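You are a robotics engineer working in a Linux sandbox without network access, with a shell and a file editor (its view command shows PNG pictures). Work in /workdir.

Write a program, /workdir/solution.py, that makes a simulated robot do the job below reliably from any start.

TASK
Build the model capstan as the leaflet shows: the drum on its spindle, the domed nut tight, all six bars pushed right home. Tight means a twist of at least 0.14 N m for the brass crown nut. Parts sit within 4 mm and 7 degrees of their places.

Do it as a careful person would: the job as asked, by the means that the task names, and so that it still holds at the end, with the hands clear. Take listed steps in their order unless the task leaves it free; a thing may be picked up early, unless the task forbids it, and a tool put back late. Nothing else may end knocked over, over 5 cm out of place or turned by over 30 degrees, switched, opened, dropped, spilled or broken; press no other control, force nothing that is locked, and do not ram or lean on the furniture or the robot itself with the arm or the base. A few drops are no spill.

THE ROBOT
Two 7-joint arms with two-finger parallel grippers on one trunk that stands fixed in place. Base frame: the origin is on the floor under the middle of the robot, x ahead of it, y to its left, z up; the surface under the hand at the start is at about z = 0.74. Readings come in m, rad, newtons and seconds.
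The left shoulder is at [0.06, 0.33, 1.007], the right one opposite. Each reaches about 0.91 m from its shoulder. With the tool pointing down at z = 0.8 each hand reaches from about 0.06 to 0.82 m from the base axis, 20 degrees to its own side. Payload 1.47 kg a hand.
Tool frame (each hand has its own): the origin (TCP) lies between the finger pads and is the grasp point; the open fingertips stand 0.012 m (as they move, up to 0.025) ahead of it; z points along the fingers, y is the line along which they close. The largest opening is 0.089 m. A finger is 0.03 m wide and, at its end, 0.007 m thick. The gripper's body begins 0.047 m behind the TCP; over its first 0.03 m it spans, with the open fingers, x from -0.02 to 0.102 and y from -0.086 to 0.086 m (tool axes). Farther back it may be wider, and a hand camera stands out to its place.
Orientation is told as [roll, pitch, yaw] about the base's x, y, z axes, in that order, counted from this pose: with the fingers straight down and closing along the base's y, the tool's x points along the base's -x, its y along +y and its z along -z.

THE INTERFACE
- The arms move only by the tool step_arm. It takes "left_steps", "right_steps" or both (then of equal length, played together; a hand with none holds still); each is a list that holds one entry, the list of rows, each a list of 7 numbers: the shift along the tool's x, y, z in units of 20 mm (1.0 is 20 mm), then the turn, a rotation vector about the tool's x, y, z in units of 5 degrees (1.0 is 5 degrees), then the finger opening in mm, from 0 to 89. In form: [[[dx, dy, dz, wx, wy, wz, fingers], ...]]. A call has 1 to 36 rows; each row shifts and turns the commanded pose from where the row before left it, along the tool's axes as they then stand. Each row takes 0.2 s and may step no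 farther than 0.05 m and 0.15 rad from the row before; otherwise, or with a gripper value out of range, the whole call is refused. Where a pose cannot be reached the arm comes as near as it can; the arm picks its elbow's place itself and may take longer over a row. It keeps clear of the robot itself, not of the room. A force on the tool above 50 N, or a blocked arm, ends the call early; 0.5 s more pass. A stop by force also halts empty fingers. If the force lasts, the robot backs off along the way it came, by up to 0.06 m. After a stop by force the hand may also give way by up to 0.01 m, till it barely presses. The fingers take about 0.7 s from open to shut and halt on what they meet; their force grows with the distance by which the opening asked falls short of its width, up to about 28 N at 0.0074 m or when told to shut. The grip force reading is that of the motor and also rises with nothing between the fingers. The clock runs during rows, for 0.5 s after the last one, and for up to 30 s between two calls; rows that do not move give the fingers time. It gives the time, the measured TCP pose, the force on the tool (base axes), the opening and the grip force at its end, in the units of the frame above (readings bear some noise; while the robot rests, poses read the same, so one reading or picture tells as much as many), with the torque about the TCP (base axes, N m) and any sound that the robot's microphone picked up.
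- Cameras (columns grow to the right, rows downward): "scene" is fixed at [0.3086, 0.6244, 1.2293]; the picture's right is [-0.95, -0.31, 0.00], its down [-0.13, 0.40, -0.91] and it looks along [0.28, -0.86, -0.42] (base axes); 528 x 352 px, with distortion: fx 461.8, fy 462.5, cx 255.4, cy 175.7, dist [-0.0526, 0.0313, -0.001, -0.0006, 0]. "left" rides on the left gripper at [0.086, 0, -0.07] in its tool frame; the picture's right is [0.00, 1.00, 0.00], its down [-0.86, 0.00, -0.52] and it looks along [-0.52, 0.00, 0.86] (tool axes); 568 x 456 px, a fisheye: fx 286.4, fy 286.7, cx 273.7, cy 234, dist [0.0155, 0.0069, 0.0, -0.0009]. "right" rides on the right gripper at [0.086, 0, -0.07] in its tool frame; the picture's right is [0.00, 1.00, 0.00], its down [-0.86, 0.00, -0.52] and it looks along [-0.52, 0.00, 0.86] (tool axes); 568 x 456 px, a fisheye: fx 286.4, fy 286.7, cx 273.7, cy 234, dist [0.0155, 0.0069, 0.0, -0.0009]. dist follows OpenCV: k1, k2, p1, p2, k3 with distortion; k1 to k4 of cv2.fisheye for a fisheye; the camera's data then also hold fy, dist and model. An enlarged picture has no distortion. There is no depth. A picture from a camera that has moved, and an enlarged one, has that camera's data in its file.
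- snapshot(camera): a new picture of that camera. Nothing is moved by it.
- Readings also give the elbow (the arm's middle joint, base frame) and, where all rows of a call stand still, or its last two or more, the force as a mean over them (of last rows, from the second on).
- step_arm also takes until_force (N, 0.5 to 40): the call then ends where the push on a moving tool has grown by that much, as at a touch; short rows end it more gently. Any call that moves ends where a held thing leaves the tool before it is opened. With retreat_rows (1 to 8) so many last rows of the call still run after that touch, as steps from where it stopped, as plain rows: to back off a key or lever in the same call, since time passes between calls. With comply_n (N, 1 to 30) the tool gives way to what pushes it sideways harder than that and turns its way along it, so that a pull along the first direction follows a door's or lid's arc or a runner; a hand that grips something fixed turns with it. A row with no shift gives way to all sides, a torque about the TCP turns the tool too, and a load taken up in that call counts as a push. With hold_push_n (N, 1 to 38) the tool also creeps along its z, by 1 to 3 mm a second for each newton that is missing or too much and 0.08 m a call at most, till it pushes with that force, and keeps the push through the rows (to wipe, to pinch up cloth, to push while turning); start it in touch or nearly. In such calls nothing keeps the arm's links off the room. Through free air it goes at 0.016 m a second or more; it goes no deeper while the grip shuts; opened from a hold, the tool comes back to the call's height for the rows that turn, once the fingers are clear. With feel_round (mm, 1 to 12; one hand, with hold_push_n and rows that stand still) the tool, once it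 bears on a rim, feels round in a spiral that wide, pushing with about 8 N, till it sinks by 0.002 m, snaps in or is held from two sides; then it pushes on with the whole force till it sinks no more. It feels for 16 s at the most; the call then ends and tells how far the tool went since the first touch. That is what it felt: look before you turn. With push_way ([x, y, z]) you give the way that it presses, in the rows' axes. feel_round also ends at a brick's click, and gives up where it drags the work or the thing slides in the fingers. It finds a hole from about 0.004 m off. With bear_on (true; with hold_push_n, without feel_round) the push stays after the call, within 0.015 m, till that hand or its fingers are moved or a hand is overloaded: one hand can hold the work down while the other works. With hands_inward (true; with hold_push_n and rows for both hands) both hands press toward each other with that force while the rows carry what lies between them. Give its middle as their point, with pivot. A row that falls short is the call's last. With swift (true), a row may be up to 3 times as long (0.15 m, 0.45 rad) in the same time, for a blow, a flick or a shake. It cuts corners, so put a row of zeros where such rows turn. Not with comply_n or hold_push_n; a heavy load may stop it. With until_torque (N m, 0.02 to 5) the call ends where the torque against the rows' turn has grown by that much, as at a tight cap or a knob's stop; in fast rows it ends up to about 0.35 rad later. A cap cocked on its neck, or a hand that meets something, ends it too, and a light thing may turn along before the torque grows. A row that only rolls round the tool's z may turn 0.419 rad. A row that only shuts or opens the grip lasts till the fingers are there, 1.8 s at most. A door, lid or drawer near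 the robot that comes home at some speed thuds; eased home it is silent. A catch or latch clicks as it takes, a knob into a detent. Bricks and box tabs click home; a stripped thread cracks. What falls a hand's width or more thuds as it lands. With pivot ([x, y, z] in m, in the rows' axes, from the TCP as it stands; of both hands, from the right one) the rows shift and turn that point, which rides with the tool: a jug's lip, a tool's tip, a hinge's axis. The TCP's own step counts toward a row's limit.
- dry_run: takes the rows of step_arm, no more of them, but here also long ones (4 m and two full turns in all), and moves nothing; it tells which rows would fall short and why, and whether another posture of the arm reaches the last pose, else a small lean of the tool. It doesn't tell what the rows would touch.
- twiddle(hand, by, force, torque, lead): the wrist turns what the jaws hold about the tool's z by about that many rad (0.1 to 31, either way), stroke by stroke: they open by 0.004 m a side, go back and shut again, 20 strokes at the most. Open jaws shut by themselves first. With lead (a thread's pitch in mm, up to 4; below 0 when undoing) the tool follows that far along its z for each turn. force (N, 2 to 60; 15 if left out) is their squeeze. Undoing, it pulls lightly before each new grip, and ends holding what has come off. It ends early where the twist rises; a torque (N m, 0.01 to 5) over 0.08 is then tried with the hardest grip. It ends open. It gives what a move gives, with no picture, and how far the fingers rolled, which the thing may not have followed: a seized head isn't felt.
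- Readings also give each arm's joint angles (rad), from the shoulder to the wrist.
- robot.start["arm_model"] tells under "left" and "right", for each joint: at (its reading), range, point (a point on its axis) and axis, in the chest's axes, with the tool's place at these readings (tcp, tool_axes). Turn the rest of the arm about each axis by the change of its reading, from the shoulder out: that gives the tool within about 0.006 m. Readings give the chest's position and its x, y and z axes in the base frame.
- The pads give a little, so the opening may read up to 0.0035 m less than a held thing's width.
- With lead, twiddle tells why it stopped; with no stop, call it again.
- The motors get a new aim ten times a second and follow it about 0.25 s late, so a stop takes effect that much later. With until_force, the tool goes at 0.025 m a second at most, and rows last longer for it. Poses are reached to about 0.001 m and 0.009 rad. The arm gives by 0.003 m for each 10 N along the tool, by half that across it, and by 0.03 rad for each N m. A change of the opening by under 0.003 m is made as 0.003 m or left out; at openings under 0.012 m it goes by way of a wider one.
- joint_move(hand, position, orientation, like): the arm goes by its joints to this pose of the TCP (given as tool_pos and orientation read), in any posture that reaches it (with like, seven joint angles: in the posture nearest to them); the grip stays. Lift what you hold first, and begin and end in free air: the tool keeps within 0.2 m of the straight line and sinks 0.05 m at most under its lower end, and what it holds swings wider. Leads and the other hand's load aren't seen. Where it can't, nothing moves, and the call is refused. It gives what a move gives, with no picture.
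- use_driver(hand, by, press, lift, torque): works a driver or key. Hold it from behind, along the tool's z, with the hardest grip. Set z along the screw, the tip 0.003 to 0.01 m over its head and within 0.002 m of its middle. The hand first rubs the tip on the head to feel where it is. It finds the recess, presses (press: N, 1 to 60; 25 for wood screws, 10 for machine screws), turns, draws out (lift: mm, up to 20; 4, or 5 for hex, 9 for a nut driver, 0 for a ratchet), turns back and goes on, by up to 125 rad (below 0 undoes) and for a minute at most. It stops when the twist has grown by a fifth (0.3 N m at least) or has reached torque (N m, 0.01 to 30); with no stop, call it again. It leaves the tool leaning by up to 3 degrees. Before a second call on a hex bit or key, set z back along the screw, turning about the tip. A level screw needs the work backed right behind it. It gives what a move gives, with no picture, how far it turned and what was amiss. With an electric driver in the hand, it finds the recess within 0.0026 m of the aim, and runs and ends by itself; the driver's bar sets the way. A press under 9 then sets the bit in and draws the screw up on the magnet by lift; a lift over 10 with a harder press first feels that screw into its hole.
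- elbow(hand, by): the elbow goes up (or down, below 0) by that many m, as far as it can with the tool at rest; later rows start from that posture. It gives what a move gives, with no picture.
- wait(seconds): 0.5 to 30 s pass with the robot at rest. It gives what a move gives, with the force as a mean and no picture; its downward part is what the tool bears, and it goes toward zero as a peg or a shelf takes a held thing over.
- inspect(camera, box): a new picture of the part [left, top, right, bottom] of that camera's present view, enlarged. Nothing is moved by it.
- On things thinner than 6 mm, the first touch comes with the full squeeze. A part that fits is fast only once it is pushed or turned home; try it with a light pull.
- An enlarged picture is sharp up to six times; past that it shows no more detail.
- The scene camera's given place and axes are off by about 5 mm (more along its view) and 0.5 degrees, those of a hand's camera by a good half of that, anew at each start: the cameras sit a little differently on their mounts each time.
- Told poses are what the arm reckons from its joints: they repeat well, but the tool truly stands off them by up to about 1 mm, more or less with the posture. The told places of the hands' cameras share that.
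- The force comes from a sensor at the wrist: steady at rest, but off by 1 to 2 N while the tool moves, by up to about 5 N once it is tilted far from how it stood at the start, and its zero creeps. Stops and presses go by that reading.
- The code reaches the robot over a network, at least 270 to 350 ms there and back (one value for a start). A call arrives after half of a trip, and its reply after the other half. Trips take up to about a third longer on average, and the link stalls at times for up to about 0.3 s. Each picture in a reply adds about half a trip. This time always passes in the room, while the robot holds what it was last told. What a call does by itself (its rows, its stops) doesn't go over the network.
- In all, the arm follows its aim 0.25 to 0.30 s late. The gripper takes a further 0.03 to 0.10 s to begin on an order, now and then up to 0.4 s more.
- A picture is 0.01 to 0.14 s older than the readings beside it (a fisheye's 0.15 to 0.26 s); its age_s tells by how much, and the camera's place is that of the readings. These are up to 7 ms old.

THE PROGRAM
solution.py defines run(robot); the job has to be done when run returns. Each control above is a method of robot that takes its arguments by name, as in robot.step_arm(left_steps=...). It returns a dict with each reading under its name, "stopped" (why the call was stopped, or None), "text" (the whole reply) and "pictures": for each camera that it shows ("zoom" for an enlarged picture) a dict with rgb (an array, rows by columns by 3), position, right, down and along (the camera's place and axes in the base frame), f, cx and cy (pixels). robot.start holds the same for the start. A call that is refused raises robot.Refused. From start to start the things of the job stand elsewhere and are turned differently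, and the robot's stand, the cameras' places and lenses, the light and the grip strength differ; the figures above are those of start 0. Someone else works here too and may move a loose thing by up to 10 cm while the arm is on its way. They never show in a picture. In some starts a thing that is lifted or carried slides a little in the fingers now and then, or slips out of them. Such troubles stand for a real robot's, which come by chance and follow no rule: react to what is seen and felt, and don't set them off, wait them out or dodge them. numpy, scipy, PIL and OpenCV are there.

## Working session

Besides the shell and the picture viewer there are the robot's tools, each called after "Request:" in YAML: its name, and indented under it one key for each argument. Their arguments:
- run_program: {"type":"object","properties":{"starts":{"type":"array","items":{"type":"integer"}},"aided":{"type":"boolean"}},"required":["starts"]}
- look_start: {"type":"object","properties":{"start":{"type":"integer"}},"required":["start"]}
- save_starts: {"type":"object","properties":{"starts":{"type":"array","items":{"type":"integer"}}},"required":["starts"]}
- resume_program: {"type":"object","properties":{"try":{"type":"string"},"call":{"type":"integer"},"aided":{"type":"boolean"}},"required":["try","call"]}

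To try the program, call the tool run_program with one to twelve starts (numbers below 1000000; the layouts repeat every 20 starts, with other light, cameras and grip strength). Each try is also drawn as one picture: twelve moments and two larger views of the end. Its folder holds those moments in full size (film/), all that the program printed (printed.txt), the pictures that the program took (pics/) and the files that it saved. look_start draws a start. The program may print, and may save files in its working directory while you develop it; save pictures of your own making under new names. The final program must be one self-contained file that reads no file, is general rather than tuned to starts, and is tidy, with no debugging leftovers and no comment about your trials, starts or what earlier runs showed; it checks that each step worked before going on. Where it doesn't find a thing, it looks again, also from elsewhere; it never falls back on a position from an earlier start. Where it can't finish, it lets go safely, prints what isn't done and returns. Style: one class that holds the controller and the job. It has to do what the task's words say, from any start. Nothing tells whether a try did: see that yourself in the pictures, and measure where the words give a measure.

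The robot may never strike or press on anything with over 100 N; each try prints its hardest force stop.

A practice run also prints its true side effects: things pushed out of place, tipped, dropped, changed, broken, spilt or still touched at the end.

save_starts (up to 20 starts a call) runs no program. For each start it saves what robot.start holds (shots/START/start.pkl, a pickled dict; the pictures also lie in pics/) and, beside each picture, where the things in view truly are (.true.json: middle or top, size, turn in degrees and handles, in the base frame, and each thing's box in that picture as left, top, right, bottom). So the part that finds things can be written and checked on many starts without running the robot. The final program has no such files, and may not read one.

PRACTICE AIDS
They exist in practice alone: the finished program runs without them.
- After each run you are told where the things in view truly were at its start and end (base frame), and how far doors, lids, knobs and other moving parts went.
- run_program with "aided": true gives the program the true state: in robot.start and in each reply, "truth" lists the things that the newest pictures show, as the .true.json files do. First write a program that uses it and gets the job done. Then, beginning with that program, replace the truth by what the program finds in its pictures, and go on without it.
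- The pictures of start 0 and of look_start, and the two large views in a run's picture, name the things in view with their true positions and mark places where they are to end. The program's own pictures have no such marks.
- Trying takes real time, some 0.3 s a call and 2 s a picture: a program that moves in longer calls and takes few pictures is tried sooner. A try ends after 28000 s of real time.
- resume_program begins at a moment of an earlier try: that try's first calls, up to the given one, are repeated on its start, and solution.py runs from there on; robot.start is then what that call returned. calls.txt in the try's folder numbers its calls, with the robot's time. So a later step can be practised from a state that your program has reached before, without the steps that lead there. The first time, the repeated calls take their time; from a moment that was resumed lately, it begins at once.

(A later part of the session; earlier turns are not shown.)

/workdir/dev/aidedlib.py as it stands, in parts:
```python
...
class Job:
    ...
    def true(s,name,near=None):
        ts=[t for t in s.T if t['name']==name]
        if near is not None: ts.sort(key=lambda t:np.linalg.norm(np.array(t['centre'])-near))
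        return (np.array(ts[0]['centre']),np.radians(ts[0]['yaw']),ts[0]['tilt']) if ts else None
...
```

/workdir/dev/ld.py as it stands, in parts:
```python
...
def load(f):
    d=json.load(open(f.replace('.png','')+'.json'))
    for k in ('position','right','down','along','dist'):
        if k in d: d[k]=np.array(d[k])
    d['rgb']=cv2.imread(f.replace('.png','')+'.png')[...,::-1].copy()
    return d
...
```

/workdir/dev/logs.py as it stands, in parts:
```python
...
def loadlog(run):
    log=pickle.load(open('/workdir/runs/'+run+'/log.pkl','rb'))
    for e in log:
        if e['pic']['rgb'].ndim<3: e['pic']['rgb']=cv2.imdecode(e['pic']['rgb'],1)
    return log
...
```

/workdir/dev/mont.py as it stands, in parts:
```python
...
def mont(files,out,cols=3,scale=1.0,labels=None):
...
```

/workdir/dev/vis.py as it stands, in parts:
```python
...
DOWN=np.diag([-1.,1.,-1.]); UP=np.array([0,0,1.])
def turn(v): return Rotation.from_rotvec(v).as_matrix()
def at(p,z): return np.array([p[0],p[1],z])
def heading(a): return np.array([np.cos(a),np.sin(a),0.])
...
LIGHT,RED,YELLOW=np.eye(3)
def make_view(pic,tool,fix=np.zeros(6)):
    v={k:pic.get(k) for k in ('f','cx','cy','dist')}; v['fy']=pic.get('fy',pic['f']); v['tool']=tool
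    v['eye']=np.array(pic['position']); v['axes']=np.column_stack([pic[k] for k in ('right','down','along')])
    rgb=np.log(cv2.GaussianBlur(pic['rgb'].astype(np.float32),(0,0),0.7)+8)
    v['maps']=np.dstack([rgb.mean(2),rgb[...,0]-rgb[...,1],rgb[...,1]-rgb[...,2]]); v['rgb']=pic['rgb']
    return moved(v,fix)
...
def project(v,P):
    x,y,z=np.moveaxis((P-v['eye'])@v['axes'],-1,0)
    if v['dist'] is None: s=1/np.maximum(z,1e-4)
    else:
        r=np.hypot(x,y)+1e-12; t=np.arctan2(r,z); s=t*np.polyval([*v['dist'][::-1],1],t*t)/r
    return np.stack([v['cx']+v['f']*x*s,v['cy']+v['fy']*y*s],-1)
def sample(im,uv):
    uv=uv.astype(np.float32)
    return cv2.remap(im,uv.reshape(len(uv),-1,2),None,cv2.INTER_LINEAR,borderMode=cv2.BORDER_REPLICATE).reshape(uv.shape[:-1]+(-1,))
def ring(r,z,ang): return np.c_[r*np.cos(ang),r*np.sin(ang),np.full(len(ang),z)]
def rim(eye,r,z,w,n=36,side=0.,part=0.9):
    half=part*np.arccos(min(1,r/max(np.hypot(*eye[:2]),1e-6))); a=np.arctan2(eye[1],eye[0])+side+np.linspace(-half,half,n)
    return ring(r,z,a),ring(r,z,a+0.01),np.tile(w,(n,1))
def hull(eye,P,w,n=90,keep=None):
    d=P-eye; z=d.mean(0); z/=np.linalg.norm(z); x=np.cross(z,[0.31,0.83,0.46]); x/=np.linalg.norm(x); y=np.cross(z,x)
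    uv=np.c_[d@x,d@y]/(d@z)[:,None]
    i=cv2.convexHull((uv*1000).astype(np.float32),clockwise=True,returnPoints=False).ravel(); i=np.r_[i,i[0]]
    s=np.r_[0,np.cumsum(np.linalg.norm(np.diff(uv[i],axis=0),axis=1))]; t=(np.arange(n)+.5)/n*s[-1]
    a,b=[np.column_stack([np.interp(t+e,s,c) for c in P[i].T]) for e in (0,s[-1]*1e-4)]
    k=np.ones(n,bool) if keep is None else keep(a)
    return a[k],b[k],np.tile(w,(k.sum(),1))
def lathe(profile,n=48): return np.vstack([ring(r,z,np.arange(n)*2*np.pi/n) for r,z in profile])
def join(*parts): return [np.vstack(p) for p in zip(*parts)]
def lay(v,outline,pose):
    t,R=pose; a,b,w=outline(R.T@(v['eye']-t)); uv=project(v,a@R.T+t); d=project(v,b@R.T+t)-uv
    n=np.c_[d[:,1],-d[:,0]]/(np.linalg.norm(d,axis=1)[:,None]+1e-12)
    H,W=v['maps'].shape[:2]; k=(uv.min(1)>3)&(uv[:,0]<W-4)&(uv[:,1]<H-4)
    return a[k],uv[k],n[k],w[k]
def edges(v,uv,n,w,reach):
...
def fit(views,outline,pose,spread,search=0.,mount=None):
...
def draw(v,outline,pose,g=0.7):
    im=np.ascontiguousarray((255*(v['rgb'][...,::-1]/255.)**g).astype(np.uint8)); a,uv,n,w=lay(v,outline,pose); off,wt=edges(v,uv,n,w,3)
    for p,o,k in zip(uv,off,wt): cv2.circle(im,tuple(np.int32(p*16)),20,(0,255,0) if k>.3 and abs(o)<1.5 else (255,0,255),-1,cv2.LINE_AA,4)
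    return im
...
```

View /workdir/dev/a.png

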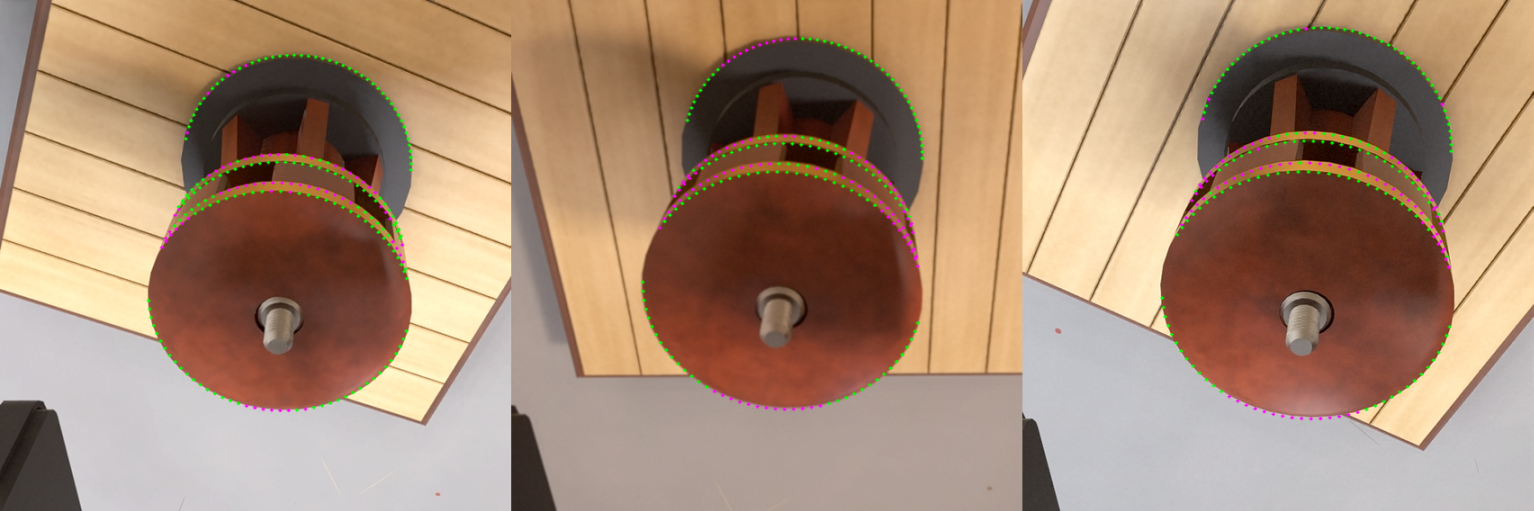

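```bash
cd /workdir/dev; cat > dims.py <<'E'
from vis import *; from logs import *
import vis
from scipy.optimize import minimize
def tr(e,name): return [np.array(t['centre']) for t in e['truth'] if t['name']==name][0]
def tune(items,D,keys,rounds=4,verbose=True):
    """items: [view,outline,pose,spread]; Gauss-Newton on shared dims with poses eliminated"""
    for it in range(rounds):
        A=np.eye(len(keys))/0.003**2; b=np.zeros(len(keys)); qs=[]
        for I in items:
            v,o,p,sp=I[:4]; p,q,_=fit([v],o,p,sp,0.008 if it==0 else 0); qs.append(q); I[2]=p
            a,uv,n,w=lay(v,o,p); off,wt=edges(v,uv,n,w,5); W=wt/(1+(off/2.5)**2)**2; cols=[]
            for k in keys:
                D[k]+=1e-5; a2,uv2,_,_=lay(v,o,p); D[k]-=1e-5
                cols.append(((uv2-uv)*n).sum(1)/1e-5 if len(a2)==len(a) else 0*off)
            Jd=np.column_stack(cols); Jp=[]
            for i in np.flatnonzero(sp):
                x=np.zeros(6); x[i]=1e-3*sp[i]; Jp.append(((project(v,a@(p[1]@turn(x[3:])).T+p[0]+p[1]@x[:3])-uv)*n).sum(1)/1e-3)
            Jp=np.column_stack(Jp); Hpp=Jp.T*W@Jp+np.eye(Jp.shape[1])*1e-2; Hdp=Jd.T*W@Jp
            A+=Jd.T*W@Jd-Hdp@np.linalg.solve(Hpp,Hdp.T); b+=Jd.T*W@off-Hdp@np.linalg.solve(Hpp,Jp.T*W@off)
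        d=np.linalg.solve(A,b)
        for k,x in zip(keys,d): D[k]+=x
    print(np.round(qs,2)); print({k:round(D[k]*1000,2) for k in D})
E
cat > t2.py <<'E'
from dims import *
D=dict(rb=0.029,z0=0.054,z1=0.0583,z2=0.069,z3=0.073,rt=0.027,zt=0.076,rf=0.027,zf=0.004,rd=0.035,zd=0.004,zd2=0.0)
def head(eye):
    far=lambda a:a[:,:2]@eye[:2]<0
    return join(*[rim(eye,D['rb'],D['z%d'%i],YELLOW*s) for i,s in enumerate((1,-1,1,-1))],rim(eye,D['rt'],D['zt'],RED,40,np.pi,0.8))
def drum(eye): return join(head(eye),rim(eye,D['rf'],0,-LIGHT))
def seated(eye): return join(head(eye),rim(eye,D['rd'],-D['zd'],-LIGHT,50,part=1.0))
items=[]
for run in ('011_start16','011_start19','011_start5','010_start19'):
    for e in loadlog(run):
        if e['tag'] in ('drum','drumheld') or (e['tag'] in ('cal','nutdrum','nutdone') and run[2]=='1'):
            v=make_view(e['pic'],e['pose']); c=tr(e,'capstan drum')
            items.append([v,drum if e['tag'][:4]=='drum' else seated,(c-0.038*UP,np.eye(3)),np.array([.005]*3+[.01 if e['tag']!='drumheld' else 0.05]*2+[0]),e['tag']])
tune(items,D,['z0','z1','z2','z3','rt','zt','rf','rd','zd'],8)
mont([draw(*I[:3]) for I in [items[0],items[1],items[3],items[5],items[7],items[8]]],'a.png',3,0.9)
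E
python t2.py
```

```text
[0.78 0.73 0.79 0.8  0.74 0.65 0.73 0.79 0.64 0.71 0.65 0.65 0.49 0.68
 0.85 0.69 0.88 0.74 0.76 0.68 0.78 0.77 0.67]
{'rb': 29.0, 'z0': np.float64(54.06), 'z1': np.float64(58.63), 'z2': np.float64(69.02), 'z3': np.float64(73.66), 'rt': np.float64(28.55), 'zt': np.float64(75.89), 'rf': np.float64(27.21), 'zf': 4.0, 'rd': np.float64(34.7), 'zd': np.float64(2.4), 'zd2': 0.0}
```

View /workdir/dev/a.png

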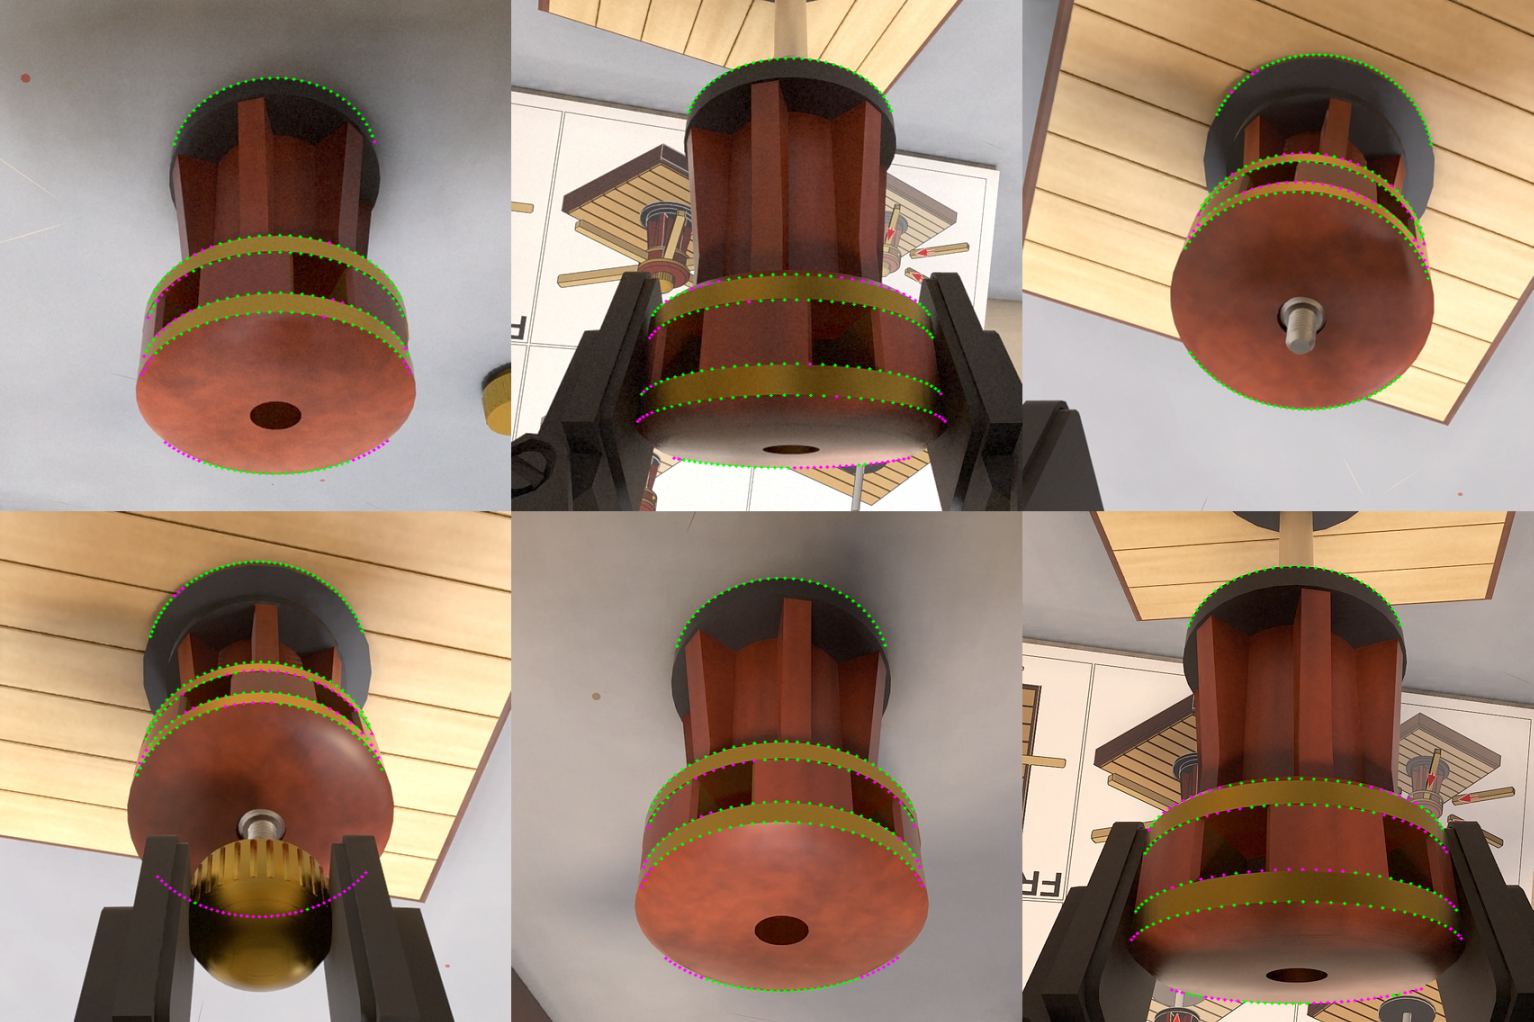

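```bash
cd /workdir/dev; cat > t3.py <<'E'
from dims import *
D=dict(R=0.0128,Rk=0.0128,zc=0.008,H=0.017)
def nut(eye):
    t=np.linspace(0,np.pi/2,10)
    return hull(eye,lathe([(D['Rk'],0),*zip(D['R']*np.cos(t),D['zc']+(D['H']-D['zc'])*np.sin(t))]),YELLOW,80)
items=[]
for run in ('011_start16','011_start19','011_start5','010_start19'):
    for e in loadlog(run):
        if e['tag'] in ('nut','nutheld','nutgrip','nutdone') and (run[2]=='1' or e['tag']=='nut'):
            v=make_view(e['pic'],e['pose']); c=tr(e,'brass crown nut')
            items.append([v,nut,(c-0.0085*UP,np.eye(3)),np.array([.005]*3+[.01]*2+[0]),e['tag']])
tune(items,D,['Rk','zc','H'],6)
ims=[draw(*I[:3]) for I in items[:4]]
D=dict(h=0.005,L=0.055,c=0.0015,e=0.001,hz=0.005)
def bar(eye):
    P=[(sx*x,sy*y,sz*z) for sx in(-1,1) for sy in(-1,1) for sz in(-1,1) for x,y,z in((D['L']-D['c'],D['h'],D['hz']),(D['L'],D['h']-D['e'],D['hz']-D['e']))]
    return hull(eye,np.array(P),YELLOW+0.3*LIGHT,160)
items=[]
for run in ('011_start16','011_start19','011_start5'):
    for e in loadlog(run):
        if e['tag'] in ('bar','barheld'):
            v=make_view(e['pic'],e['pose']); t=min([t for t in e['truth'] if t['name']=='capstan bar'],key=lambda t:np.linalg.norm(t['centre']-e['pose'][0]))
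            items.append([v,bar,(np.array(t['centre']),turn(UP*np.radians(t['yaw']))),np.array([.005]*3+[0.005,.01,0.03]),e['tag']])
tune(items,D,['h','c','e'],6)
mont(ims+[draw(*items[i][:3]) for i in (0,1,6,11)],'a.png',4,0.68)
E
python t3.py
```

```text
[0.77 0.57 0.54 0.71 0.72 0.35 0.38 0.7  0.74 0.53 0.59 0.92 0.71]
{'R': 12.8, 'Rk': np.float64(12.69), 'zc': np.float64(6.73), 'H': np.float64(17.32)}
[0.91 0.49 0.9  0.55 0.91 0.57 0.93 0.55 0.91 0.54 0.9  0.55 0.81 0.37
 0.75 0.43 0.83 0.42 0.86 0.4  0.84 0.41 0.82 0.41 0.91 0.5  0.9  0.43
 0.92 0.48]
{'h': np.float64(5.18), 'L': 55.0, 'c': np.float64(2.02), 'e': np.float64(1.26), 'hz': 5.0}
```

View /workdir/dev/a.png

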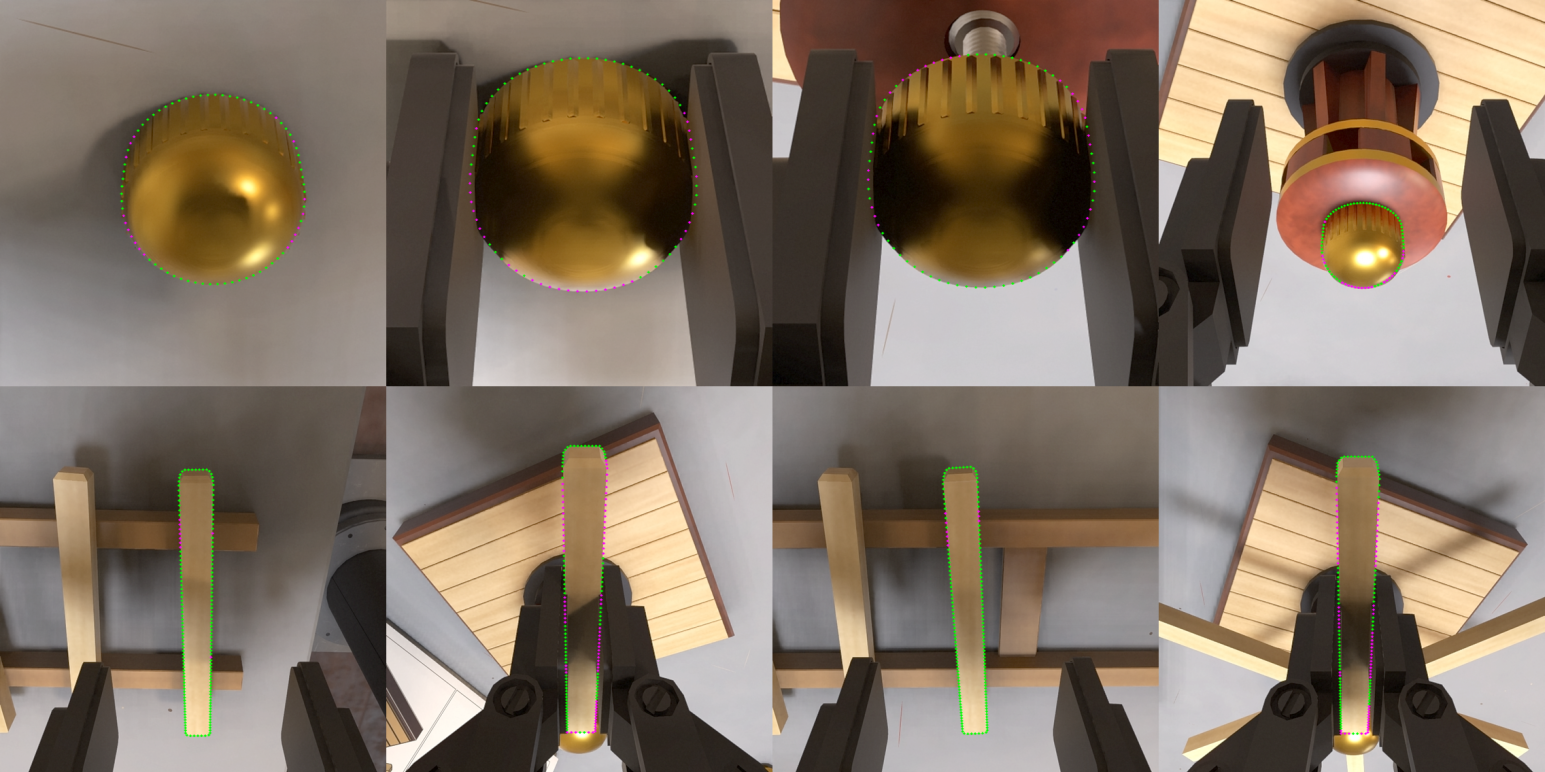

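```bash
cd /workdir/dev; cat > data.py <<'E'
from vis import *; from logs import *
import json
def rpy2R(o): return Rotation.from_euler('xyz',o).as_matrix()@DOWN
def shots():
    for i in range(20):
        st=pickle.load(open(f'/workdir/shots/{i}/start.pkl','rb'))
        T={}
        for c in ('left','right','scene'):
            j=json.load(open(f'/workdir/shots/{i}/pics/000_{c}.true.json'))
            for t in (j['things'] if isinstance(j,dict) else j): T[(t['name'],tuple(t['centre']))]=t
        for h in ('left','right'):
            yield dict(tag='shot%d%s'%(i,h[0]),hand=h,pic=st['pictures'][h],pose=(np.array(st[h+'_tool_pos']),rpy2R(st[h+'_orientation'])),truth=list(T.values()),width=0.089)
def ortho(v,z,lo=(0.2,-0.56),hi=(0.86,0.34),res=0.002):
    X,Y=np.meshgrid(np.arange(lo[0],hi[0],res),np.arange(lo[1],hi[1],res),indexing='ij'); P=np.dstack([X,Y,0*X+z]); uv=project(v,P)
    H,W=v['maps'].shape[:2]; ok=(uv.min(2)>1)&(uv[...,0]<W-2)&(uv[...,1]<H-2)
    return P,uv,ok
def grey(v):
    P,uv,ok=ortho(v,0.74,res=0.01); m=sample(v['maps'],uv)[ok]; return np.median(m[m[:,0]>np.median(m[:,0])],0)
E
cat > t4.py <<'E'
from data import *
S={k:[] for k in 'table deck disc top nut thumb bar rail'.split()}
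for e in list(shots())+[e for r in ('011_start16','011_start19','011_start5') for e in loadlog(r) if e['tag'] in('surveyL','surveyR')]:
    v=make_view(e['pic'],e['pose']); g=grey(v); S['table'].append(g)
    def add(k,P):
        uv=project(v,np.atleast_2d(P))
        if (uv[:,1]>270).any() or uv.min()<20 or uv.max()>540: return
        S[k].append(np.median(sample(v['maps'],uv[None])[0],0)-g)
    A=np.arange(12)*np.pi/6
    for t in e['truth']:
        c=np.array(t['centre']); u=heading(np.radians(t['yaw']))
        if t['name']=='planked capstan base': add('deck',ring(0.06,0.766,A)+at(c,0)); add('disc',ring(0.022,0.769,A)+at(c,0))
        if t['name']=='capstan drum': add('top',ring(0.018,0.816,A)+at(c,0))
        if t['name']=='brass crown nut': add('nut',ring(0.006,0.752,A)+at(c,0))
        if t['name']=='brass thumb nut': add('thumb',ring(0.007,0.756,A)+at(c,0))
        if t['name']=='capstan bar': add('bar',c+0.004*UP+np.linspace(-.04,.04,9)[:,None]*u)
        if t['name']=='bar rest': add('rail',at(c,0.752)+0.031*u+np.array([-.084,-.042,0,.042,.084])[:,None]*np.cross(UP,u))
for k,x in S.items(): print(k,len(x),*[np.percentile(np.array(x)[:,i],[0,5,50,95,100]).round(2) for i in range(3)])
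E
python t4.py
```

```text
table 46 [4.71 4.84 5.02 5.25 5.29] [-0.01  0.    0.07  0.14  0.15] [-0.05 -0.03  0.03  0.09  0.12]
deck 13 [-0.15 -0.12  0.13  0.25  0.26] [-0.01  0.02  0.17  0.21  0.22] [0.27 0.28 0.37 0.39 0.4 ]
disc 21 [-1.37 -1.14 -0.9  -0.75 -0.74] [-0.01  0.    0.04  0.07  0.07] [-0.06 -0.06 -0.04  0.    0.02]
top 14 [-0.97 -0.95 -0.61 -0.49 -0.48] [0.58 0.65 0.75 0.77 0.78] [0.15 0.2  0.28 0.31 0.31]
nut 41 [-1.04 -0.9  -0.69 -0.4   0.05] [0.11 0.17 0.3  0.36 0.37] [0.41 0.53 0.95 1.3  1.37]
thumb 22 [-1.16 -1.08 -0.8  -0.44 -0.44] [0.17 0.17 0.33 0.36 0.37] [0.3  0.31 0.91 1.12 1.12]
bar 172 [-0.5  -0.1   0.15  0.27  0.39] [-0.05  0.02  0.13  0.17  0.18] [0.12 0.21 0.32 0.38 0.4 ]
rail 19 [-0.64 -0.6  -0.35 -0.21 -0.04] [0.13 0.16 0.21 0.29 0.32] [0.17 0.17 0.26 0.46 0.47]
```

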